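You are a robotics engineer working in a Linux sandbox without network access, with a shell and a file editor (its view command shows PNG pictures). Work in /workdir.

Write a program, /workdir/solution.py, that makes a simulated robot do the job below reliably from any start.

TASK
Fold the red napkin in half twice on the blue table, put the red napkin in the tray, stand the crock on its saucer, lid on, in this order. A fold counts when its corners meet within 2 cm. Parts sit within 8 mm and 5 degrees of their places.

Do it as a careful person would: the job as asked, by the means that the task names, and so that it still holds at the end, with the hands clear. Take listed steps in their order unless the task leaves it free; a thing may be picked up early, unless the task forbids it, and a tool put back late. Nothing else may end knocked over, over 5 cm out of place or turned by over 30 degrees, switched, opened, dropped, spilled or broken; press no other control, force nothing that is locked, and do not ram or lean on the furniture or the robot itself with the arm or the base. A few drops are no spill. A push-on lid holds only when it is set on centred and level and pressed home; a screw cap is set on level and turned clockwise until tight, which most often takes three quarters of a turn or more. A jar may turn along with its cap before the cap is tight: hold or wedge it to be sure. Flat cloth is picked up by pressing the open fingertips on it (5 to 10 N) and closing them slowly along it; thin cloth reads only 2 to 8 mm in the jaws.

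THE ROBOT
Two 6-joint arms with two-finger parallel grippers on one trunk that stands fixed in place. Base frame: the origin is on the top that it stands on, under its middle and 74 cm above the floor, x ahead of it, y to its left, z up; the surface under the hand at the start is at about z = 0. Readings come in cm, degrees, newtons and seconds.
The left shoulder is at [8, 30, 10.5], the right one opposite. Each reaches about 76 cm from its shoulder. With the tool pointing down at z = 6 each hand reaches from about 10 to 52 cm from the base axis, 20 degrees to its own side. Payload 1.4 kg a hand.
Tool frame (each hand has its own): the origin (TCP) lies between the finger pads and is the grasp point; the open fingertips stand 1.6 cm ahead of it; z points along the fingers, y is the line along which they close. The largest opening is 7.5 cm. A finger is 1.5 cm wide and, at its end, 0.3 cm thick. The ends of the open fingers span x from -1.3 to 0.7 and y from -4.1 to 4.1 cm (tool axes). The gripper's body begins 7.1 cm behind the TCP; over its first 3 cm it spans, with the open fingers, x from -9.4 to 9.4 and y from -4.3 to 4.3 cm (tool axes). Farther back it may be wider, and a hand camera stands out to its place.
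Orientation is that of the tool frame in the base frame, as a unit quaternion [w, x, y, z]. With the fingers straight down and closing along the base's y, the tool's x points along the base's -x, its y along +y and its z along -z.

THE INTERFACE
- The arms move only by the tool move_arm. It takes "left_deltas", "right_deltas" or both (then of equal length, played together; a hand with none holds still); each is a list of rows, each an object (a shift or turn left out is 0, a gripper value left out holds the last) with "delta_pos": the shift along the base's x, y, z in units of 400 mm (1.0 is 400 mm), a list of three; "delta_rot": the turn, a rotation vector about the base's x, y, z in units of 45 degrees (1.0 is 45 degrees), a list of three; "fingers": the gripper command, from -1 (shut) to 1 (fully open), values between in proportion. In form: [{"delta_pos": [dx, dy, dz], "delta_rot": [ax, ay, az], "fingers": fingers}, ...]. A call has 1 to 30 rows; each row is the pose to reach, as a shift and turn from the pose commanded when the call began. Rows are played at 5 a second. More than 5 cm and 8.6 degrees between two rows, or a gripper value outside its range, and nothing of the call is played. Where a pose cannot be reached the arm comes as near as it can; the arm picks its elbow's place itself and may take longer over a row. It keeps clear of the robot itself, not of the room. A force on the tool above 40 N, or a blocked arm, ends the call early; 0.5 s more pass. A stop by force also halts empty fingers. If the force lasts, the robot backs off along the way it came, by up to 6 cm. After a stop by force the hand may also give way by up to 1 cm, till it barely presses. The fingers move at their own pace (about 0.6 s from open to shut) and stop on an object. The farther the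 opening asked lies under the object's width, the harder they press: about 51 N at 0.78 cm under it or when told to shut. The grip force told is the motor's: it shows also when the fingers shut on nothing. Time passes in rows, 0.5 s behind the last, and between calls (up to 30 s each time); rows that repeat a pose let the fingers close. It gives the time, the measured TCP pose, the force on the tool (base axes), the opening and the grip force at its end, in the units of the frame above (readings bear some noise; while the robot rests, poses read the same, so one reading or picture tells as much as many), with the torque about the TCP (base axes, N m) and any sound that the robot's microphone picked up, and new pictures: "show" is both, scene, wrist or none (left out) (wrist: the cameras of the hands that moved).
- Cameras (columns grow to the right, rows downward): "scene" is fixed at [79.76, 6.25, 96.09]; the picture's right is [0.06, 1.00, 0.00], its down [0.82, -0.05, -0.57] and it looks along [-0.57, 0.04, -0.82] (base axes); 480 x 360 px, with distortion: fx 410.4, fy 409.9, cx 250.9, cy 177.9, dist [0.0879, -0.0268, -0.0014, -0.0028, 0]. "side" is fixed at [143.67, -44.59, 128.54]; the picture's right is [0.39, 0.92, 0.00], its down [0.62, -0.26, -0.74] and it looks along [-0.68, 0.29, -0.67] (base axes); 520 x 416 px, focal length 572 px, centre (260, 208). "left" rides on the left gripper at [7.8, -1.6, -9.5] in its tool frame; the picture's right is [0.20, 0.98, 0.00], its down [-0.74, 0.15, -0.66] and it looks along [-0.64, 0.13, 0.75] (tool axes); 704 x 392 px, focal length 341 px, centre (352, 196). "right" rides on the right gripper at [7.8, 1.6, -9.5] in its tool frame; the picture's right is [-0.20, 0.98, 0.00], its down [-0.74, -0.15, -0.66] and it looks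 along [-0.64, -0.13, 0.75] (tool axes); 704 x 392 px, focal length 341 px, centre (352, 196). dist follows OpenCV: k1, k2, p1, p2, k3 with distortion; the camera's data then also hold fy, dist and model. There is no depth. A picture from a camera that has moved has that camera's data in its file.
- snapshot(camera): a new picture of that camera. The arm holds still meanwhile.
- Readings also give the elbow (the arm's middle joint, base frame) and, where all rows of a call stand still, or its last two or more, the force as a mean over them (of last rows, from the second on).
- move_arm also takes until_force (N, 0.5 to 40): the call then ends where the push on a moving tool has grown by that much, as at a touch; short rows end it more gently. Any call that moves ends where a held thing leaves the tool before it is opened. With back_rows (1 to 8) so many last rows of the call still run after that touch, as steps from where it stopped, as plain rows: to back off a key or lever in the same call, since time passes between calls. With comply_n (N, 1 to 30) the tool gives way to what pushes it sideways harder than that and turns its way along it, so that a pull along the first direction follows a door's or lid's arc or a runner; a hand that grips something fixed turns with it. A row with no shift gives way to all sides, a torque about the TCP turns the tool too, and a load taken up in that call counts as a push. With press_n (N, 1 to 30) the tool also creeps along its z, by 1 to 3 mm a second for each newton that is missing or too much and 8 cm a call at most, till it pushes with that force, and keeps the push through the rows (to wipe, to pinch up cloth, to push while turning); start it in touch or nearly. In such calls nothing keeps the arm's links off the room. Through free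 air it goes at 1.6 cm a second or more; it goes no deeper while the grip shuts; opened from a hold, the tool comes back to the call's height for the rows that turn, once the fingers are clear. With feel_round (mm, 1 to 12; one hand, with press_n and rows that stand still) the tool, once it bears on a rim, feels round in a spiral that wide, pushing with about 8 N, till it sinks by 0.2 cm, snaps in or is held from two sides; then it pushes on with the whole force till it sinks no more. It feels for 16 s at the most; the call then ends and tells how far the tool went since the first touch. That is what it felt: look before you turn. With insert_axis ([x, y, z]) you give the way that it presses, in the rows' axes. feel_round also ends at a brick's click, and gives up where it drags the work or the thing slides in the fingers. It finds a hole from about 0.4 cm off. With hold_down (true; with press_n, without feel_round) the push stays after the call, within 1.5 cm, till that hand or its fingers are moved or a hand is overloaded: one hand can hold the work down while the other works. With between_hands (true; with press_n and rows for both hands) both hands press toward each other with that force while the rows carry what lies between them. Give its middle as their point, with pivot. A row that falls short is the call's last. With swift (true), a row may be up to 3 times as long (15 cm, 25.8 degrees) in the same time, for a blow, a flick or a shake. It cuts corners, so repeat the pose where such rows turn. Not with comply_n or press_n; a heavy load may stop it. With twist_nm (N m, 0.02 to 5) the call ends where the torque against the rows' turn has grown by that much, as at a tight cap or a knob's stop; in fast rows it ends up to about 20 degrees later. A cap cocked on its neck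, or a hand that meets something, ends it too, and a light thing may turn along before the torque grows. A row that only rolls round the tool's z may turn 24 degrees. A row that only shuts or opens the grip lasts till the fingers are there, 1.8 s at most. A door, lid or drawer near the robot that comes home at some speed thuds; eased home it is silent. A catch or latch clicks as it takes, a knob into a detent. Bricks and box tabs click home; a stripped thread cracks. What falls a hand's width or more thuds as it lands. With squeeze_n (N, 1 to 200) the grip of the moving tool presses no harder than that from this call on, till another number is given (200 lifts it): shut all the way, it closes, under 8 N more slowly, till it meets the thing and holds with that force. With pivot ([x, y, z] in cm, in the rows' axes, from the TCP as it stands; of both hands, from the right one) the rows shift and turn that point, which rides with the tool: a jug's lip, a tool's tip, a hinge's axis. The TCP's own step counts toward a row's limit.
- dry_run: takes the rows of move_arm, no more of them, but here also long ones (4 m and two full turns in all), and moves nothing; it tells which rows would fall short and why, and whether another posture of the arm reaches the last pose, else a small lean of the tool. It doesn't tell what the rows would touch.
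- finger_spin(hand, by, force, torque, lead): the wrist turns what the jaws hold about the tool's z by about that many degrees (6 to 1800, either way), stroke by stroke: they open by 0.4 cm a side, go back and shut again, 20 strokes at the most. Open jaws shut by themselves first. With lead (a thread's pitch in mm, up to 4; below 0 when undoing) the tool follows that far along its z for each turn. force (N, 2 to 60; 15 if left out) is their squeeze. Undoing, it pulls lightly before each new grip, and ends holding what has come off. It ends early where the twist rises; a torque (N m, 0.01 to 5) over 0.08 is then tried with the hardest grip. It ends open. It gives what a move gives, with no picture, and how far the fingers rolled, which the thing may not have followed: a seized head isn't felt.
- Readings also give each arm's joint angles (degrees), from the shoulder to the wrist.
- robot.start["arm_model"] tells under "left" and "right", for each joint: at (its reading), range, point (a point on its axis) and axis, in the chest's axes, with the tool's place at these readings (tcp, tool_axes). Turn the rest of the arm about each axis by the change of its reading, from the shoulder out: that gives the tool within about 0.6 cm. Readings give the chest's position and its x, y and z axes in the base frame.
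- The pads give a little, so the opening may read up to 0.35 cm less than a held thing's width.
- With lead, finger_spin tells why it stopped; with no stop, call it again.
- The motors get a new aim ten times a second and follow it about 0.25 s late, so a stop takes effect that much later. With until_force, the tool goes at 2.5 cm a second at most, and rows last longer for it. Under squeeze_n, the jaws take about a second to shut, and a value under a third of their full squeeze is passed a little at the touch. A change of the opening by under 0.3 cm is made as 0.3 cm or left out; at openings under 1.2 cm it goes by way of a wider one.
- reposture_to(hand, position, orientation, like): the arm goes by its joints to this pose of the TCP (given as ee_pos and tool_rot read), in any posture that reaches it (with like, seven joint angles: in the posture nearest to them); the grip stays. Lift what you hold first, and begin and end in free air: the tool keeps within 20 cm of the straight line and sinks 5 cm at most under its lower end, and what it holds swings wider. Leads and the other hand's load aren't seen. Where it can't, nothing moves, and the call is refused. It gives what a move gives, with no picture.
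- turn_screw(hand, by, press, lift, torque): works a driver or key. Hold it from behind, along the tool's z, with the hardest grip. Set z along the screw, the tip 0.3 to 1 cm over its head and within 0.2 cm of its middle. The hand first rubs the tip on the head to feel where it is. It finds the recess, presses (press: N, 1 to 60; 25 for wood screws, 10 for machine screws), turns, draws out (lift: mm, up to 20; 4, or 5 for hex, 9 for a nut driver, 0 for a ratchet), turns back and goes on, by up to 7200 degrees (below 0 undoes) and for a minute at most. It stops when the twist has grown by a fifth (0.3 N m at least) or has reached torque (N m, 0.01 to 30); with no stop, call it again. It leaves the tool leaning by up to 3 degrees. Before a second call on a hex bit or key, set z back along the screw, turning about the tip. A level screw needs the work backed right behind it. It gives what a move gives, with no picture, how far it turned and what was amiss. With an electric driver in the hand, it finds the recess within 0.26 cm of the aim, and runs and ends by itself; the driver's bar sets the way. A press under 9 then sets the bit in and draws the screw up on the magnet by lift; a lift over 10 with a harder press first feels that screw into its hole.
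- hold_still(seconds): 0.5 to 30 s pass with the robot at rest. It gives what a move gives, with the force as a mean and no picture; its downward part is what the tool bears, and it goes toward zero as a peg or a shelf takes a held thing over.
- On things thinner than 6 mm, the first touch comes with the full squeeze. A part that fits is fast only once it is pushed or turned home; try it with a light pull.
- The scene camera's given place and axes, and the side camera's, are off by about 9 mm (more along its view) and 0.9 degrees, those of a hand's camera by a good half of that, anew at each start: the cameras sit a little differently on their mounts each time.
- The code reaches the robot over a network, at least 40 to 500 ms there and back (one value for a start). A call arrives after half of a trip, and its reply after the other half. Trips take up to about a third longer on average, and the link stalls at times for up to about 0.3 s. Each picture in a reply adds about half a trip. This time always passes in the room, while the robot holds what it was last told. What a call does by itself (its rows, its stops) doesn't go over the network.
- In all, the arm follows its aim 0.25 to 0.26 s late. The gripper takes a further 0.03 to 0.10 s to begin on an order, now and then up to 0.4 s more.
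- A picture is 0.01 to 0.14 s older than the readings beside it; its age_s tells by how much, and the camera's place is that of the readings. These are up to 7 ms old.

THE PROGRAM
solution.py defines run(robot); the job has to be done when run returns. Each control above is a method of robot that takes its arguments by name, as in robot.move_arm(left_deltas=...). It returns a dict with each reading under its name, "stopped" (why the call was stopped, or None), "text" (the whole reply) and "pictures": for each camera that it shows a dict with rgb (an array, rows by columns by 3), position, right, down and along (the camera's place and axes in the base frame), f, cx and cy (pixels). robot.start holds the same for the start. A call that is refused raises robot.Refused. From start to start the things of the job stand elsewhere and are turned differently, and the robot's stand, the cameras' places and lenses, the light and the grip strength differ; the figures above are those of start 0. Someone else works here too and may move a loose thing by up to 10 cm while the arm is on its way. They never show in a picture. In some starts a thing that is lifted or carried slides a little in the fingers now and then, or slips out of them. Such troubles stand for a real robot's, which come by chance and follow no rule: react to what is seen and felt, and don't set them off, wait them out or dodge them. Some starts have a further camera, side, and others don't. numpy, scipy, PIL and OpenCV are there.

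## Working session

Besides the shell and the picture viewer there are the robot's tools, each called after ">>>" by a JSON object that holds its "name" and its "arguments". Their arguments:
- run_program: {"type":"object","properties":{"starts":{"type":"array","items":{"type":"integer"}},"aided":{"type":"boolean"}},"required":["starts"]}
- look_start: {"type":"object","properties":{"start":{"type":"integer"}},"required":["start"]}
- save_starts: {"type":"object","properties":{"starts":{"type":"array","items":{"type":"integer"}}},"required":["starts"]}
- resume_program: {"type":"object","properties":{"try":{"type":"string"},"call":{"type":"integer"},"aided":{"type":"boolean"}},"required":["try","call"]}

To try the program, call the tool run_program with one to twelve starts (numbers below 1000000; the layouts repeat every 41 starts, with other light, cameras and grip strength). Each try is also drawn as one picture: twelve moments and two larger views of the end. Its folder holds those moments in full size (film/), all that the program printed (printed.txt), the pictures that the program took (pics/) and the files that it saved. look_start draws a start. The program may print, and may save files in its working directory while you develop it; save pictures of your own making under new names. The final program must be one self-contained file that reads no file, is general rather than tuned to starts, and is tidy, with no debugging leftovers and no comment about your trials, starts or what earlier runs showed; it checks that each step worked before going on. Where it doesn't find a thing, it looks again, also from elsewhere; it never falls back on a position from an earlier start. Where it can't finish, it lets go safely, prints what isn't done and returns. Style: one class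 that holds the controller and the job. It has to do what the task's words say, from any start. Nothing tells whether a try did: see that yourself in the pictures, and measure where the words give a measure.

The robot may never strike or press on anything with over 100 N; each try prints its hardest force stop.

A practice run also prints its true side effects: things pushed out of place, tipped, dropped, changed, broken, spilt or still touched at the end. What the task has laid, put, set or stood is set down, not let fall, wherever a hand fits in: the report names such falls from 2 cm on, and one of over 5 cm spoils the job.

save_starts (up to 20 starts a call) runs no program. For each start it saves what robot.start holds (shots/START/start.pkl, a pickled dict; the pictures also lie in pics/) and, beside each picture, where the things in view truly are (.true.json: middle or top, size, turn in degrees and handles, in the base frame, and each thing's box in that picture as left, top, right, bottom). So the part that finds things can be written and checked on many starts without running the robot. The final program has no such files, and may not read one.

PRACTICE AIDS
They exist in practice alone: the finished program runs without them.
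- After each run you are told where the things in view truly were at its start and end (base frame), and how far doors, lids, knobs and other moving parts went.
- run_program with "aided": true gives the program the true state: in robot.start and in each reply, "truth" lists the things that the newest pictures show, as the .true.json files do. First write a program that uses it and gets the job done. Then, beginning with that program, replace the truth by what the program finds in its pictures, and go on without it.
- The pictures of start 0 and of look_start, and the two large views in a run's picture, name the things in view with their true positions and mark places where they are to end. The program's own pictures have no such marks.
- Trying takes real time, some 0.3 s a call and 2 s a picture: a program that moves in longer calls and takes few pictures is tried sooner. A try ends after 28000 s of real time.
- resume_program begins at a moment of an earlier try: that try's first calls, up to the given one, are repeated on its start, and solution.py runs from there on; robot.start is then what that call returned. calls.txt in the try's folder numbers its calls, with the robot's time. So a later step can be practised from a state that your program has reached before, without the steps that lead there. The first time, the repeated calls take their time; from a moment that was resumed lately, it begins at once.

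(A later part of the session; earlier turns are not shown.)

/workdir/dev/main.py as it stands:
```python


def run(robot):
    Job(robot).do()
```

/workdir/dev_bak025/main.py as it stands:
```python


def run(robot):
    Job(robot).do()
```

```bash
cd /workdir; ls dev; wc -l dev/p*.py dev/main.py dev/xh.py dev/x17.py dev/x21.py; cat dev/p1_geom.py
```

```text
a_core.py
b_exp.py
build.sh
dev_tail.py
main.py
p1_geom.py
p2_vision.py
p3_cloth.py
p4_base.py
p5_spread.py
p6_fold.py
p7_crock.py
p8_job.py
res.py
x1.py
x10.py
x11.py
x12.py
x13.py
x14.py
x15.py
x16.py
x17.py
x18.py
x19.py
x2.py
x20.py
x21.py
x3.py
x4.py
x5.py
x6.py
x7.py
x8.py
x9.py
xh.py
xv.py
   132 dev/p1_geom.py
   245 dev/p2_vision.py
   159 dev/p3_cloth.py
   409 dev/p4_base.py
   449 dev/p5_spread.py
   195 dev/p6_fold.py
   155 dev/p7_crock.py
    36 dev/p8_job.py
     4 dev/main.py
    43 dev/xh.py
    81 dev/x17.py
    77 dev/x21.py
  1985 total
import math
from collections import namedtuple

import cv2
import numpy as np
from scipy import ndimage, optimize, spatial
from scipy.spatial.transform import Rotation

HANDS = ("left", "right")
OTHER = {"left": "right", "right": "left"}
MIRROR = {"left": np.ones(6), "right": np.array([-1.0, 1, 1, 1, -1, -1])}
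UP = np.array([0.0, 0.0, 1.0])
DOWN = np.diag([-1.0, 1.0, -1.0])
BASE = {"left": np.array([6.0, 30.0]), "right": np.array([6.0, -30.0])}
# Balls that cover the gripper, its camera and its fingers (tool frame: x, y, z, radius).
GRIPPER = np.array([[-4.4, 0, -16.6, 5.5], [-4.4, 0, -10, 5.5], [3, 0, -12, 3], [9, 0, -11.5, 3],
                    [-2, 0, -4.5, 4.5], [0, 0, 0, 1.6]])
APART = 5.5  # least gap between the two arms
POLE = np.array([[0, 0, z, 5.0] for z in range(0, 80, 8)])


def vec(*a):
    return np.array(a, float)


def unit(v):
    v = np.asarray(v, float)
    return v / max(np.linalg.norm(v), 1e-9)


def turn(axis, degrees):
    return Rotation.from_rotvec(unit(axis) * math.radians(degrees)).as_matrix()


def rotvec(R):
    return Rotation.from_matrix(R).as_rotvec(degrees=True)


def from_quat(q):
    return Rotation.from_quat([q[1], q[2], q[3], q[0]]).as_matrix()


def to_quat(R):
    q = Rotation.from_matrix(R).as_quat()
    return [float(q[3]), float(q[0]), float(q[1]), float(q[2])]


def heading(v):
    return math.degrees(math.atan2(v[1], v[0]))


def wrap(a, period=360.0):
    return (a + period / 2) % period - period / 2


def tool(yaw, lean=0.0, toward=None):
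    """Tool frame turned by yaw about the vertical, its fingers leaning toward a heading."""
    toward = math.radians(yaw if toward is None else toward)
    return turn([math.sin(toward), -math.cos(toward), 0], lean) @ turn(UP, yaw) @ DOWN


def dipped(R, low):
    """The tool tilted so that its finger toward a level vector is the lower one, by as many degrees as that is long."""
    return turn(np.cross(UP, R[:, 1]), low[:2] @ R[:2, 1]) @ R


def aligned(x, z):
    """The tool frame with this x whose fingers point as nearly as can be along z."""
    x = unit(x)
    z = unit(z - (z @ x) * x)
    return np.column_stack([x, np.cross(z, x), z])


def joints(hand, p, R):
    """Base, shoulder, elbow, wrist pitch, wrist yaw and roll angles of a tool pose; out of reach, the arm is straight."""
    x, z = R[:, 0], R[:, 2]
    w = p - 4.4 * x - 16.63 * z
    az = math.atan2(w[1] - BASE[hand][1], w[0] - BASE[hand][0])
    rad, lat = vec(math.cos(az), math.sin(az), 0), vec(-math.sin(az), math.cos(az), 0)
    pitch = math.atan2(z @ rad, z[2]) % (2 * math.pi)
    r = math.hypot(*(w[:2] - BASE[hand])) - 2.0 - 7.4 * math.sin(pitch)
    h = w[2] - 10.5 - 7.4 * math.cos(pitch)
    bend = math.acos(max(-1.0, min(1.0, (r * r + h * h - 26.4 ** 2 - 25.22 ** 2) / (2 * 26.4 * 25.22))))
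    shoulder = math.atan2(r, h) - math.atan2(25.22 * math.sin(bend), 26.4 + 25.22 * math.cos(bend))
    elbow = bend + math.radians(13.76)
    x0 = math.cos(pitch) * rad - math.sin(pitch) * UP
    roll = math.atan2(x @ np.cross(z, x0), x @ x0)
    return np.degrees([az, shoulder, elbow, pitch - shoulder - elbow, math.asin(np.clip(z @ lat, -1, 1)), roll])


def forward(hand, q):
    """Tool pose at the angles that joints() gives."""
    az, shoulder, elbow, wrist, side, roll = np.radians(q)
    rad, lat = vec(math.cos(az), math.sin(az), 0), vec(-math.sin(az), math.cos(az), 0)
    link = lambda a: math.sin(a) * rad + math.cos(a) * UP
    pitch = shoulder + elbow + wrist
    w = vec(*BASE[hand], 10.5) + 2 * rad + 26.4 * link(shoulder)
    w = w + 25.22 * link(shoulder + elbow - math.radians(13.76)) + 7.4 * link(pitch)
    z = math.cos(side) * link(pitch) + math.sin(side) * lat
    x0 = link(pitch + math.pi / 2)
    x = math.cos(roll) * x0 + math.sin(roll) * np.cross(z, x0)
    return w + 4.4 * x + 16.63 * z, np.column_stack([x, np.cross(z, x), z])


def slack(q):
    """Degrees between joint angles and their nearest limit."""
    return min(140 - abs(q[0]), q[1] + 35, 112 - q[1], q[2] - 30, 170 - q[2],
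               87 - abs(q[3]), 85 - abs(q[4]), 117 - abs(q[5]))


def body(hand, q):
    """The arm as balls: rows of x, y, z and radius."""
    az, shoulder, elbow = np.radians(q[:3])
    rad = vec(math.cos(az), math.sin(az), 0)
    link = lambda a: math.sin(a) * rad + math.cos(a) * UP
    s = vec(*BASE[hand], 10.5) + 2 * rad
    e = s + 26.4 * link(shoulder)
    w = e + 25.22 * link(shoulder + elbow - math.radians(13.76))
    p, R = forward(hand, q)
    arm = [s, (s + e) / 2, e, (2 * e + w) / 3, (e + 2 * w) / 3, w]
    return np.vstack([np.c_[arm, np.full(6, 5.5)], np.c_[p + GRIPPER[:, :3] @ R.T, GRIPPER[:, 3]]])


def gap(a, b):
    """Least distance between two sets of balls."""
    return (np.linalg.norm(a[:, None, :3] - b[None, :, :3], axis=2) - a[:, None, 3] - b[None, :, 3]).min()


def unhindered(hand, q):
    """Whether the arm, in this posture, keeps off its own base and the robot's pole."""
    balls = body(hand, q)
    return gap(balls[7:], np.vstack([balls[:2], [*BASE[hand], 4, 5]])) > 0.6 and gap(balls[2:], POLE) > 3.5
```

```bash
cd /workdir; cat dev/p3_cloth.py
```

```text
# ---------------------------------------------------------------- the napkin

SIDE = 31.4
CELL, CELLS = 0.25, 320  # the grid on which the napkin is mapped
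FAR, NEAR = (0, 3), (1, 2)  # the left and the right corner of a side
CHECK = 2.35  # from one stripe of its pattern to the next
Shape = namedtuple("Shape", "cells red rim area")  # the napkin as it lies, seen from above
Grip = namedtuple("Grip", "point turn way")  # where and how the fingers are set down, and the way into the cloth


def table_top(views):
    """The coarse map of how far each point lies inside the blue table's edge."""
    votes = sum(overhead(v, ("table",), 0)[0] * (1 if v["name"] in HANDS else 0.2) for v in views)
    blue = cv2.morphologyEx((votes > 0.9).astype(np.uint8), cv2.MORPH_OPEN, np.ones((9, 9), np.uint8))
    count, labels, stats, _ = cv2.connectedComponentsWithStats(blue)
    cells = np.argwhere(labels == 1 + stats[1:, cv2.CC_STAT_AREA].argmax())[:, ::-1]
    top = cv2.fillConvexPoly(np.zeros_like(blue), cv2.convexHull(cells.astype(np.int32)), 1)
    return cv2.distanceTransform(top, cv2.DIST_L2, 3) * MAP_STEP - 1


def distance_to(name, place, xy):
    """Level distance from points to a rigid thing; negative inside it."""
    if name in RIMS:
        return np.linalg.norm(xy - place[:2], axis=-1) - SIZES[name][0]
    local = np.abs((xy - place[:2]) @ turn(UP, place[2])[:2, :2]) - TRAY[0] - vec(1, -1) * place[3]
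    return np.linalg.norm(np.maximum(local, 0), axis=-1) + np.minimum(local.max(-1), 0)


def cloth_evidence(view, points, hidden):
    """For a grid of points: how well the picture shows them as napkin, how well as bare table, and how red."""
    uv, depth = project(view, points)
    sight = view["at"] - points
    far = np.linalg.norm(sight, axis=2)
    t = sample(view["tints"], uv)
    seen = (sample(view["free"], uv) > 0) & (depth > 3) & (sight[..., 2] > 0.45 * far)
    for x, y, z, radius in hidden:
        along = np.clip(((vec(x, y, z) - points) * sight).sum(2) / far ** 2, 0, 1)
        seen &= np.linalg.norm(points + along[..., None] * sight - vec(x, y, z), axis=2) > radius
    warmth = t[..., 0] - t[..., 1]
    red = (sample(view["is"]["red"], uv) > 0.5) & seen
    red = cv2.morphologyEx(red.astype(np.uint8), cv2.MORPH_OPEN, np.ones((2, 2), np.uint8))
    near_red = cv2.distanceTransform(1 - red, cv2.DIST_L2, 3) * CELL < 1.9
    cloth = seen & ((red > 0) | near_red & (warmth > 0.2) & (t[..., 1] > -0.29) & (t[..., 2] > -1.5))
    bare = seen & ~cloth & (t[..., 2] > -1.0)
    quality = view["f"] / far * (sight[..., 2] / far) ** 2
    return np.array([quality * cloth, quality * bare, t[..., 0]])


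def silhouette(cloth, bare):
    """Mask of the largest patch where the evidence speaks for the napkin."""
    square = np.ones((3, 3), np.uint8)
    mask = cv2.morphologyEx((cloth > bare).astype(np.uint8), cv2.MORPH_CLOSE, square)
    mask = cv2.morphologyEx(ndimage.binary_fill_holes(mask).astype(np.uint8), cv2.MORPH_OPEN, square)
    count, labels, stats, _ = cv2.connectedComponentsWithStats(cv2.dilate(mask, square))
    return mask * (labels == 1 + stats[1:, cv2.CC_STAT_AREA].argmax()) if count > 1 else mask


def shape_of(xy, mask, red):
    contours = cv2.findContours(mask, cv2.RETR_EXTERNAL, cv2.CHAIN_APPROX_NONE)[0]
    return Shape(xy[mask > 0], red[mask > 0], xy[0, 0] + CELL * np.vstack(contours)[:, 0, ::-1], mask.sum() * CELL ** 2)


def pointed(shape):
    """How far each point of the outline juts out: 0 on a straight edge and 1 at a square corner."""
    around = spatial.cKDTree(shape.cells).query_ball_point(shape.rim, 4.0, return_length=True) * CELL ** 2
    return np.clip(2 - around / (4 * math.pi), 0, 1)


def inward(shape, point):
    """The way from a point of the outline into the cloth."""
    return unit(shape.cells[np.linalg.norm(shape.cells - point, axis=1) < 5].mean(0) - point)


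def nearest(points, point):
    return points[np.linalg.norm(points - point, axis=1).argmin()]


def corners(shape, ahead):
    """Corners of the four straight sides that fit the outline: far left, near left, near right, far right."""
    rim = shape.rim
    box = cv2.boxPoints(cv2.minAreaRect(rim.astype(np.float32))).astype(float)
    for reach in (2.5, 1.2, 0.7):
        lines = []
        for a, b in zip(box, np.roll(box, -1, 0)):
            along = unit(b - a)
            s, off = (rim - a) @ along, (rim - a) @ (-along[1], along[0])
            used = (s > 1) & (s < np.linalg.norm(b - a) - 1) & (np.abs(off) < reach)
            if used.sum() > 12:
                fit = cv2.fitLine(rim[used].astype(np.float32), cv2.DIST_L1, 0, 0.01, 0.01)[:, 0].astype(float)
                if abs(fit[:2] @ along) > 0.95:
                    along, a = fit[:2], fit[2:]
            normal = vec(-along[1], along[0])
            normal *= np.sign(normal @ (a - box.mean(0)))
            lines.append([*normal, normal @ a + CELL / 2])
        lines = np.array(lines)
        box = np.array([np.linalg.lstsq(lines[[k - 1, k], :2], lines[[k - 1, k], 2], rcond=None)[0] for k in range(4)])
    box = box[np.argsort([heading(c - box.mean(0)) for c in box])]
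    return np.roll(box, -np.argmax([unit(box[k] - box[(k + 1) % 4]) @ ahead[:2] for k in range(4)]), 0)


def sides(box):
    """Lengths of the left, near, right and far side."""
    return np.linalg.norm(box - np.roll(box, -1, 0), axis=1)


def blunt(shape, box):
    """How far the cloth falls short of each corner."""
    return np.array([np.linalg.norm(nearest(shape.rim, c) - c) for c in box])


def ragged(rim, box):
    """How far points of the outline stray from the four sides."""
    polygon = box.astype(np.float32)
    return np.percentile([abs(cv2.pointPolygonTest(polygon, (float(x), float(y)), True)) for x, y in rim], 98)


def stripes(shape, box, k, toward):
    """How far the first stripe of the top layer's pattern lies inside the side from corner k toward another, near corner k."""
    along, inner = square_to(box[[toward, k]], box.mean(0) - box[k])
    s, d = ((shape.cells - box[k]) @ np.transpose([along, inner])).T
    weight = (np.abs(s - 5.5) < 3.5) * np.maximum(1 - np.abs(d - 1.2 - CHECK) / CHECK, 0)
    wave = weight * (shape.red - weight @ shape.red / max(weight.sum(), 1)) @ np.exp(2j * np.pi * d / CHECK)
    return np.angle(wave) / (2 * np.pi) * CHECK


def pattern(shape, box, k):
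    """The same for both sides that meet at a corner."""
    return vec(stripes(shape, box, k, k ^ 1), stripes(shape, box, k, 3 - k))


def drift(before, after, point):
    """How well the pattern round a point is found again in a later picture, and how far it has shifted."""
    def patch(view, half):
        return sample(view["is"]["red"].astype(np.float32), project(view, plane(point - half, 0.1, (20 * half + 1,) * 2, 0.3))[0])
    fit = cv2.matchTemplate(patch(after, 10), patch(before, 5), cv2.TM_CCOEFF_NORMED)
    return fit.max(), 0.1 * np.array(np.unravel_index(fit.argmax(), fit.shape)) - 5


def bezier(points, count):
    s = np.linspace(0, 1, count)[:, None]
    return sum(math.comb(3, k) * s ** k * (1 - s) ** (3 - k) * p for k, p in enumerate(points))


def diagonal(box, k):
    """The way from a corner into the cloth."""
    return unit(unit(box[k - 1] - box[k]) + unit(box[(k + 1) % 4] - box[k]))


def border(box):
    """Points along the four sides."""
    return np.linspace(box, np.roll(box, -1, 0), 8, endpoint=False).reshape(-1, 2)


def square_to(ends, way):
    """The direction of the side between two corners, and the one square to it that is nearest a way."""
    along = unit(ends[0] - ends[1])
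    return np.array([along, unit(way - (way @ along) * along)])
```

```bash
cd /workdir; cat dev/p4_base.py
```

```text
# ---------------------------------------------------------------- controller and job

class Unfinished(Exception):
    """A step of the job could not be done."""


REST = {"left": vec(20, -15, 65, 80, 0, 0), "right": vec(-20, -15, 65, 80, 0, 0)}
SWEEP = [vec(az, -10, 65, 82, 28 * way, 105 * way) for az, way in ((-10, -1), (30, 1), (70, -1), (-30, 1), (20, 0), (85, 1))]
HOME = joints("left", vec(39, 30, 11), DOWN)  # the posture at which the tool's place reads true
SPREAD = np.r_[0.4, 0.4, 0.4, 2.3, 1.3, 2.2, np.full(3, 0.38), np.full(3, 0.35), np.full(3, 0.17)]


class Job:
    def __init__(self, robot):
        self.robot = robot
        self.state = robot.start
        self.errors = {h: np.zeros(15) for h in HANDS}
        self.errors.update(scene=np.zeros(6), side=np.zeros(6))
        self.aim = {h: self.reading(h) for h in HANDS}
        self.jaws = {h: 7.5 for h in HANDS}
        self.adrift = set()  # hands whose aim is known only roughly, since a row fell short
        self.holding = set()  # hands that have pinched the napkin and not let it go
        self.places = {}
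        self.disturbed = False  # whether a thing has been moved since room for the napkin was chosen
        self.loose = None  # where the open corners of the folded napkin lie
        self.lookouts = {}
        self.blues = {}  # of each camera, the bluest colour in each of its pictures

    # ------------------------------------------------------------ moving

    def reading(self, hand):
        return vec(*self.state[hand + "_ee_pos"]), from_quat(self.state[hand + "_tool_rot"])

    def angles(self, hand):
        return joints(hand, *self.reading(hand))

    def pose(self, hand):
        return self.true(hand, self.angles(hand))

    def shift(self, hand, e):
        return forward(hand, HOME)[0] - forward(hand, HOME + e[:6])[0] + e[12:]

    def true(self, hand, q, errors=None):
        """Where the tool truly is at these readings; the errors are of joints, camera mount and tool."""
        e = self.errors[hand] if errors is None else errors
        p, R = forward(hand, q + e[:6])
        return p + self.shift(hand, e), R

    def width(self, hand):
        return self.state[hand + "_width"]

    def posture(self, hand, p, R):
        """Joint readings that truly put the tool at p, turned as nearly to R as the arm reaches; or None."""
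        offsets = self.errors[hand][:6]
        p = p - self.shift(hand, self.errors[hand])
        axis = np.cross(vec(*(p[:2] - BASE[hand]), 0), UP)
        for extra in sorted(np.arange(-70, 125, 1.5), key=abs):
            leaning = turn(axis, extra) @ R
            q = joints(hand, p, leaning)
            for _ in range(3):
                if abs(q[5]) > 113:
                    leaning = turn(leaning[:, 2], math.copysign(112, q[5]) - q[5]) @ leaning
                    q = joints(hand, p, leaning)
            if slack(q - offsets) > 0 and unhindered(hand, q):
                return q - offsets
        return None

    def command(self, hand, p, R):
        q = self.posture(hand, p, R)
        if q is None:
            raise Unfinished("a place is out of reach")
        return q

    def exactly(self, hand, p, R, margin=1.0):
        """The arm's balls if it reaches this very pose, else None."""
        q = joints(hand, p - self.shift(hand, self.errors[hand]), R)
        if slack(q - self.errors[hand][:6]) > margin and unhindered(hand, q):
            return body(hand, q)
        return None

    def leeway(self, poses):
        """The least shift along x that brings all of these (hand, place, turn) into reach."""
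        for x in sorted(np.arange(-15, 15.1, 1.5), key=lambda x: abs(x - 0.1)):
            if all(self.posture(hand, p + (x, 0, 0), R) is not None for hand, p, R in poses):
                return vec(x, 0, 0)
        raise Unfinished("a place is out of reach")

    def within_reach(self, hand, p, R):
        """This pose of an empty hand, shifted along x as far as need be, or else with the tool upright."""
        try:
            return p + self.leeway([(hand, p, R)]), R
        except Unfinished:
            R = tool(heading(p[:2] - BASE[hand]))
            return p + self.leeway([(hand, p, R)]), R

    def play(self, tracks, jaws=None, rest=0, **options):
        """Send each hand through its joint angles, a row each; jaws gives openings in cm, one or one a row."""
        count = max(len(t) for t in tracks.values()) + rest
        for first in range(0, count, 30):
            rows, aim, widths = {}, {}, {}
            for hand, track in tracks.items():
                p0, R0 = self.aim[hand]
                opening = np.broadcast_to((jaws or {}).get(hand, self.jaws[hand]), count)
                rows[hand + "_deltas"] = []
                for k in range(first, min(count, first + 30)):
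                    p, R = aim[hand] = forward(hand, track[min(k, len(track) - 1)])
                    widths[hand] = float(opening[k])
                    rows[hand + "_deltas"].append({"delta_pos": ((p - p0) / 40).tolist(),
                                                   "delta_rot": (rotvec(R @ R0.T) / 45).tolist(),
                                                   "fingers": min(1.0, widths[hand] / 3.75 - 1)})
            try:
                self.state = self.robot.move_arm(**rows, **options)
            except self.robot.Refused as refusal:
                raise Unfinished(f"a move was refused ({refusal})") from refusal
            self.aim.update(aim)
            self.jaws.update(widths)
            if self.state["stopped"] or "out of reach" in self.state["text"]:
                for hand in tracks:
                    if self.state["stopped"] or "short by 0.0 cm" not in self.state["text"]:
                        self.aim[hand] = self.reading(hand)
                    else:
                        self.aim[hand] = self.aim[hand][0], self.reading(hand)[1]
                if not self.state["stopped"]:
                    self.adrift.update(tracks)
                return False
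        return True

    def thin(self, routes, step):
        """Rows along finely sampled joint routes, none longer than step cm or the matching turn."""
        def resampled(route, marks, way):
            return np.array([np.interp(marks, way, joint) for joint in np.transpose(route)]).T
        routes = {h: resampled(r, np.arange(2 * len(r) - 1) / 2, range(len(r))) for h, r in routes.items()}
        lengths = []
        for hand, route in routes.items():
            poses = [forward(hand, q) for q in route]
            lengths.append([max(np.linalg.norm(b[0] - a[0]) / step,
                                np.linalg.norm(rotvec(b[1] @ a[1].T)) / max(7.5, 1.65 * step))
                            for a, b in zip(poses, poses[1:])])
        way = np.r_[0, np.cumsum(np.max(lengths, axis=0) + 1e-6)]
        marks = np.linspace(0, way[-1], math.ceil(way[-1]) + 1)[1:]
        return {h: resampled(r, marks, way) for h, r in routes.items()}

    def aimed(self, hand):
        return joints(hand, *self.aim[hand])

    def route(self, hand, goal):
        """Joint angles on the way to these, with the hand kept up."""
        route = np.linspace(self.aimed(hand), goal, 21)
        floor = min(forward(hand, route[0])[0][2], forward(hand, goal)[0][2], 14)
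        for q in route[1:-1]:
            while forward(hand, q)[0][2] < floor and q[1] > -30:
                q[1] -= 1
        return route

    def swing(self, goals, jaws=None, step=8.0, **options):
        """Go by the joints to these angles, with empty hands; by way of their rest if the arms would come close."""
        left, right = (self.route(h, goals.get(h, self.aimed(h)))[2:-2:2] for h in HANDS)
        idle = [h for h in HANDS if h not in self.holding]
        if idle and min(gap(body("left", a), body("right", b)) for a, b in zip(left, right)) < APART - 1:
            self.play(self.thin({h: self.route(h, REST[h]) for h in idle}, step), swift=True)
        return self.play(self.thin({h: self.route(h, q) for h, q in goals.items()}, step), jaws, swift=step > 4.6, **options)

    def rest(self, *hands):
        """Take empty hands out of the way."""
        if any(np.abs(self.aimed(h) - REST[h]).max() > 0.1 for h in hands):
            self.swing({h: REST[h] for h in hands})
        for hand in self.adrift.intersection(hands):
            p, R = self.aim[hand] = forward(hand, REST[hand])
            self.state = self.robot.reposture_to(hand=hand, position=p.tolist(), orientation=to_quat(R),
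                                                 like=self.state[hand + "_joint angles"])
            self.adrift.remove(hand)

    def glide(self, ways, jaws=None, step=4.0, **options):
        """Take each hand in straight lines through its list of true poses."""
        routes = {}
        for hand, way in ways.items():
            way = [self.true(hand, self.aimed(hand))] + list(way)
            route = [self.aimed(hand)]
            for (p0, R0), (p1, R1) in zip(way, way[1:]):
                spin = rotvec(R1 @ R0.T)
                for s in np.linspace(0, 1, 9)[1:]:
                    R = Rotation.from_rotvec(spin * s, degrees=True).as_matrix() @ R0
                    q = self.posture(hand, p0 + (p1 - p0) * s, R)
                    route.append(route[-1] if q is None else q)
            routes[hand] = route
        return self.play(self.thin(routes, step), jaws, **options)

    def settle(self, goals, within=0.15, tries=3):
        """Take out what the soft joints lag behind these true poses."""
        for _ in range(tries):
            tracks = {}
            for hand, (p, R) in goals.items():
                q = self.posture(hand, p, R)
                if q is not None and np.linalg.norm(self.pose(hand)[0] - p) > within:
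                    tracks[hand] = [self.aimed(hand) + np.clip(q - self.angles(hand), -2, 2)]
                    tracks[hand][0][3] = min(tracks[hand][0][3], 87.0)
            if not tracks or not self.play(tracks):
                break

    def hold(self, jaws, rows=1, **options):
        return self.play({h: [self.aimed(h)] * rows for h in jaws}, jaws, **options)

    # ------------------------------------------------------------ seeing

    def placed(self, view, errors=None):
        """The view with its camera where it truly was."""
        e = self.errors[view["name"]] if errors is None else errors
        if view["name"] in HANDS:
            p, R = self.true(view["name"], view["q"], e)
            at, axes = self.mount(view["name"], e)
            return dict(view, at=p + R @ at, axes=axes @ R.T)
        spin = Rotation.from_rotvec(e[3:], degrees=True).as_matrix()
        return dict(view, at=view["given"][0] + e[:3], axes=view["given"][1] @ spin.T)

    def mount(self, hand, errors=None):
        e = self.errors[hand] if errors is None else errors
        return CAMERA_AT[hand] + e[6:9], CAMERA_AXES[hand] @ Rotation.from_rotvec(e[9:12], degrees=True).as_matrix().T

    def view(self, name, picture):
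        rgb = np.asarray(picture["rgb"])
        smooth = cv2.GaussianBlur(rgb.astype(np.float32), (0, 0), 0.8)
        view = {"name": name, "rgb": rgb, "f": picture["f"], "fy": picture.get("fy", picture["f"]),
                "cx": picture["cx"], "cy": picture["cy"], "dist": picture.get("dist"),
                "given": (vec(*picture["position"]), np.array([picture["right"], picture["down"], picture["along"]])),
                "colours": log_colours(rgb), "warm": smooth[..., 0] - smooth[..., 2], "free": np.ones(rgb.shape[:2], np.uint8)}
        self.blues.setdefault(name, []).append(bluest(view["colours"]))
        self.paint(view)
        if name in HANDS:
            view["q"], view["width"] = self.angles(name), self.width(name)
            view["free"] = unhidden(*self.mount(name), view["width"], 7 if self.errors[name].any() else 20)
        return self.placed(view)

    def paint(self, view):
        """Tell the materials in a picture by comparison with the table, the bluest thing in its camera's first pictures."""
        seen, known = bluest(view["colours"]), max(self.blues[view["name"]][:5], key=blueness)
        view["tints"] = view["colours"] - (seen if abs(blueness(seen - known)) < 0.1 else known)
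        view["is"] = materials(view["tints"])

    def look(self, name):
        return self.view(name, self.robot.snapshot(camera=name)["pictures"][name])

    def lookout_table(self, hand):
        """Random postures at base angle 0 from which the hand camera looks downward."""
        if hand not in self.lookouts:
            rng = np.random.default_rng(0)
            rows = []
            for q in rng.uniform([0, -28, 32, 55, -55, -112], [0, 65, 125, 82, 55, 112], (4000, 6)):
                p, R = forward(hand, q)
                at, axes = p + R @ CAMERA_AT[hand], CAMERA_AXES[hand] @ R.T
                if p[2] > 13 and at[2] > 17 and axes[2, 2] < -0.45 and p[0] > 16:
                    rows.append((q, at - vec(*BASE[hand], 0), axes, p[2]))
            self.lookouts[hand] = [np.array(column) for column in zip(*rows)]
        return self.lookouts[hand]

    def lookout(self, hand, points, width, unlike=(), other=None, above=13):
        """Joint angles from which the hand camera shows these points best."""
        qs, at, axes, height = self.lookout_table(hand)
        free = unhidden(*self.mount(hand), width, 18)
        free[:14], free[-14:], free[:, :14], free[:, -14:] = 0, 0, 0, 0
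        local = points[::1 + len(points) // 24] - vec(*BASE[hand], 0)
        ranked = []
        for az in np.clip(heading(local.mean(0)) + np.arange(-30, 31, 10), -95, 95):
            sight = (local @ turn(UP, az))[None] - at[:, None]
            d = sight @ axes.transpose(0, 2, 1)
            uv = (vec(352, 196) + 340.7 * d[..., :2] / np.maximum(d[..., 2:], 0.5)).astype(int)
            seen = free[np.clip(uv[..., 1], 0, 391), np.clip(uv[..., 0], 0, 703)]
            far = np.linalg.norm(sight, axis=2)
            merit = (seen * np.minimum(1, 30 / far) * (sight[..., 2] / far) ** 2).mean(1) * seen.mean(1) ** 2
            q = qs + vec(az, 0, 0, 0, 0, 0)
            score = merit * np.exp(-np.abs(q - self.aimed(hand)).max(1) / 400) * (height > above)
            for used in unlike:
                score = score * step_up(np.abs(q - used).max(1), 0, 110)
            order = np.argsort(-score)
            ranked += [(score[i], q[i]) for i in np.r_[order[:40], order[40:600:8]]]
        others = body(OTHER[hand], self.aimed(OTHER[hand]) if other is None else other)
        for score, q in sorted(ranked, key=lambda r: -r[0]):
            way = np.linspace(q, self.aimed(hand), 7)[:5]
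            if all(gap(body(hand, on_way), others) > APART + 1 and unhindered(hand, on_way) for on_way in way):
                return q - self.errors[hand][:6]
        return REST[hand]

    # ------------------------------------------------------------ finding the things, and the arms' errors

    def visit(self, goals, width=7.5):
        """Pictures from the hand cameras at these joint angles."""
        self.swing(goals, {h: width for h in goals}, step=9.0, rest=1)
        return [self.look(h) for h in goals]

    def find_things(self, views):
        taken = []
        for name, room in (("tray", 15), ("saucer", 8), ("lid", 7), ("crock", 7), ("napkin", 0)):
            self.places[name] = spot(views, name, taken)
            if self.places[name] is not None:
                taken.append((self.places[name], room))
        return len(taken) == 5

    def survey(self):
        """Find every thing, and fit the errors of joints and cameras to the things' outlines."""
        views = [self.view(n, p) for n, p in self.state["pictures"].items()]
        self.glide({h: [(self.pose(h)[0] + 5 * UP, turn(self.pose(h)[1][:, 1], -15) @ self.pose(h)[1])] for h in HANDS})
        for k, posture in enumerate(SWEEP):
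            views += self.visit({h: posture * MIRROR[h] for h in HANDS})
            if k in (1, 2):
                views += [self.look(n) for n in ("scene", "side") if n in self.robot.start["pictures"]]
            for view in views if k else ():
                self.paint(view)
            if k and self.find_things(views):
                break
        else:
            raise Unfinished("not found: " + ", ".join(n for n, p in self.places.items() if p is None))
        self.calibrate(views, (30, 14, 7))
        used = {h: [v["q"] for v in views if v["name"] == h] for h in HANDS}
        for k in range(4):
            goals = {}
            for hand in HANDS:
                near = sorted(STUFF, key=lambda n: np.linalg.norm(self.places[n][:2] - BASE[hand]))
                near = [n for n in near if np.linalg.norm(self.places[n][:2] - BASE[hand]) < 48] or near[:1]
                name = near[k % len(near)]
                goals[hand] = self.lookout(hand, outline(name, self.places[name])[::4], 7.5, used[hand][1:],
                                           goals.get(OTHER[hand], REST[OTHER[hand]]))
                used[hand].append(goals[hand])
            views += self.visit(goals)
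        self.calibrate(views, (14, 7, 4))
        self.inside = table_top([self.placed(v) for v in views])

    def spotted(self, views, name):
        """A thing's rough place in these pictures, away from the other things; or None."""
        others = [n for n in STUFF if n != name and name != "napkin"]
        return spot(views, name, [(self.places[n], 15 if n == "tray" else 4) for n in others])

    def search(self, name):
        """Look round the table for a thing whose place is not known any more."""
        self.rest(*HANDS)
        views = [self.look("scene")]
        for posture in SWEEP:
            views += self.visit({h: posture * MIRROR[h] for h in HANDS}, 0.0)
            found = self.spotted(views, name)
            if found is not None:
                self.places[name] = found
                return
        raise Unfinished(f"the {name} is not to be seen")

    def watch(self, view, names=STUFF):
        """Follow the rigid things that a picture of the scene shows away from their places; which they are."""
        moved = []
        for name in names:
            found = measure([view], name, self.places[name])
            rough = self.spotted([view], name) if found is None else None
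            found = found if rough is None else measure([view], name, rough)
            if found is not None and 1.5 < np.linalg.norm((found - self.places[name])[:2]) < 13:
                self.places[name] = found
                moved.append(name)
        self.disturbed |= bool(moved)
        return moved

    def calibrate(self, views, reaches):
        """Least squares over the errors of arms and cameras and the places of the rigid things."""
        names = list(self.errors) + list(STUFF)
        value = lambda n: self.errors[n] if n in self.errors else self.places[n]
        ends = np.cumsum([len(value(n)) for n in names])
        part = {n: np.arange(end - len(value(n)), end) for n, end in zip(names, ends)}
        x = np.concatenate([value(n) for n in names])
        mean, spread = x.copy(), np.full(len(x), 3.0)
        for n in self.errors:
            mean[part[n]], spread[part[n]] = 0, SPREAD if n in HANDS else 0.6
        spread[[part[n][2] for n in RIMS]] = 0.01
        tips = {(h, side): [] for h in HANDS for side in (-1, 1)}
        for view in views:
            if view["name"] in HANDS and view["width"] > 7.3:
                for side, uv in view.setdefault("tips", fingertips(view)).items():
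                    tips[view["name"], side].append(uv)

        def tip_misfit(hand, side, uv):
            def misfit(x):
                at, axes = self.mount(hand, x[part[hand]])
                return (project(dict(HAND_LENS, at=at, axes=axes), tip_point(side, 7.5))[0] - uv) / 1.2
            return misfit, part[hand][6:12], 99.0, 1.0

        def rim_misfit(view, reach):
            now = self.placed(view, x[part[view["name"]]])
            seen = {n: rim_edges(now, n, x[part[n]], reach if view["name"] in HANDS else reach / 2) for n in STUFF}
            seen = {n: s for n, s in seen.items() if len(s[0]) > 7}

            def misfit(x):
                now = self.placed(view, x[part[view["name"]]])
                return np.concatenate([((project(now, outline(n, x[part[n]])[k])[0] - uv) * normal).sum(1)
                                       for n, (k, uv, normal) in seen.items()])
            count = sum(len(s[0]) for s in seen.values())
            noise = 1.5 if view["name"] in HANDS else 0.7
            return misfit, np.concatenate([part[n] for n in [view["name"], *seen]]), reach / 3, \
                min(1, 10 / count) / noise ** 2 if count else 0

        for reach in reaches:
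            terms = [tip_misfit(h, side, np.median(uv, axis=0)) for (h, side), uv in tips.items() if uv]
            terms += [t for t in (rim_misfit(v, reach) for v in views) if t[3]]
            slopes = [np.transpose([(f(x + 0.01 * (np.arange(len(x)) == i)) - f(x)) * 100 for i in used])
                      for f, used, _, _ in terms]
            for _ in range(6):
                H, g = np.diag(spread ** -2), (x - mean) / spread ** 2
                for (f, used, scale, weight), J in zip(terms, slopes):
                    r = f(x)
                    w = weight / (1 + (r / scale) ** 2)
                    H[np.ix_(used, used)] += J.T @ (J * w[:, None])
                    g[used] += J.T @ (w * r)
                x = x - np.linalg.solve(H, g)
        for n in names:
            value(n)[:] = x[part[n]]
```

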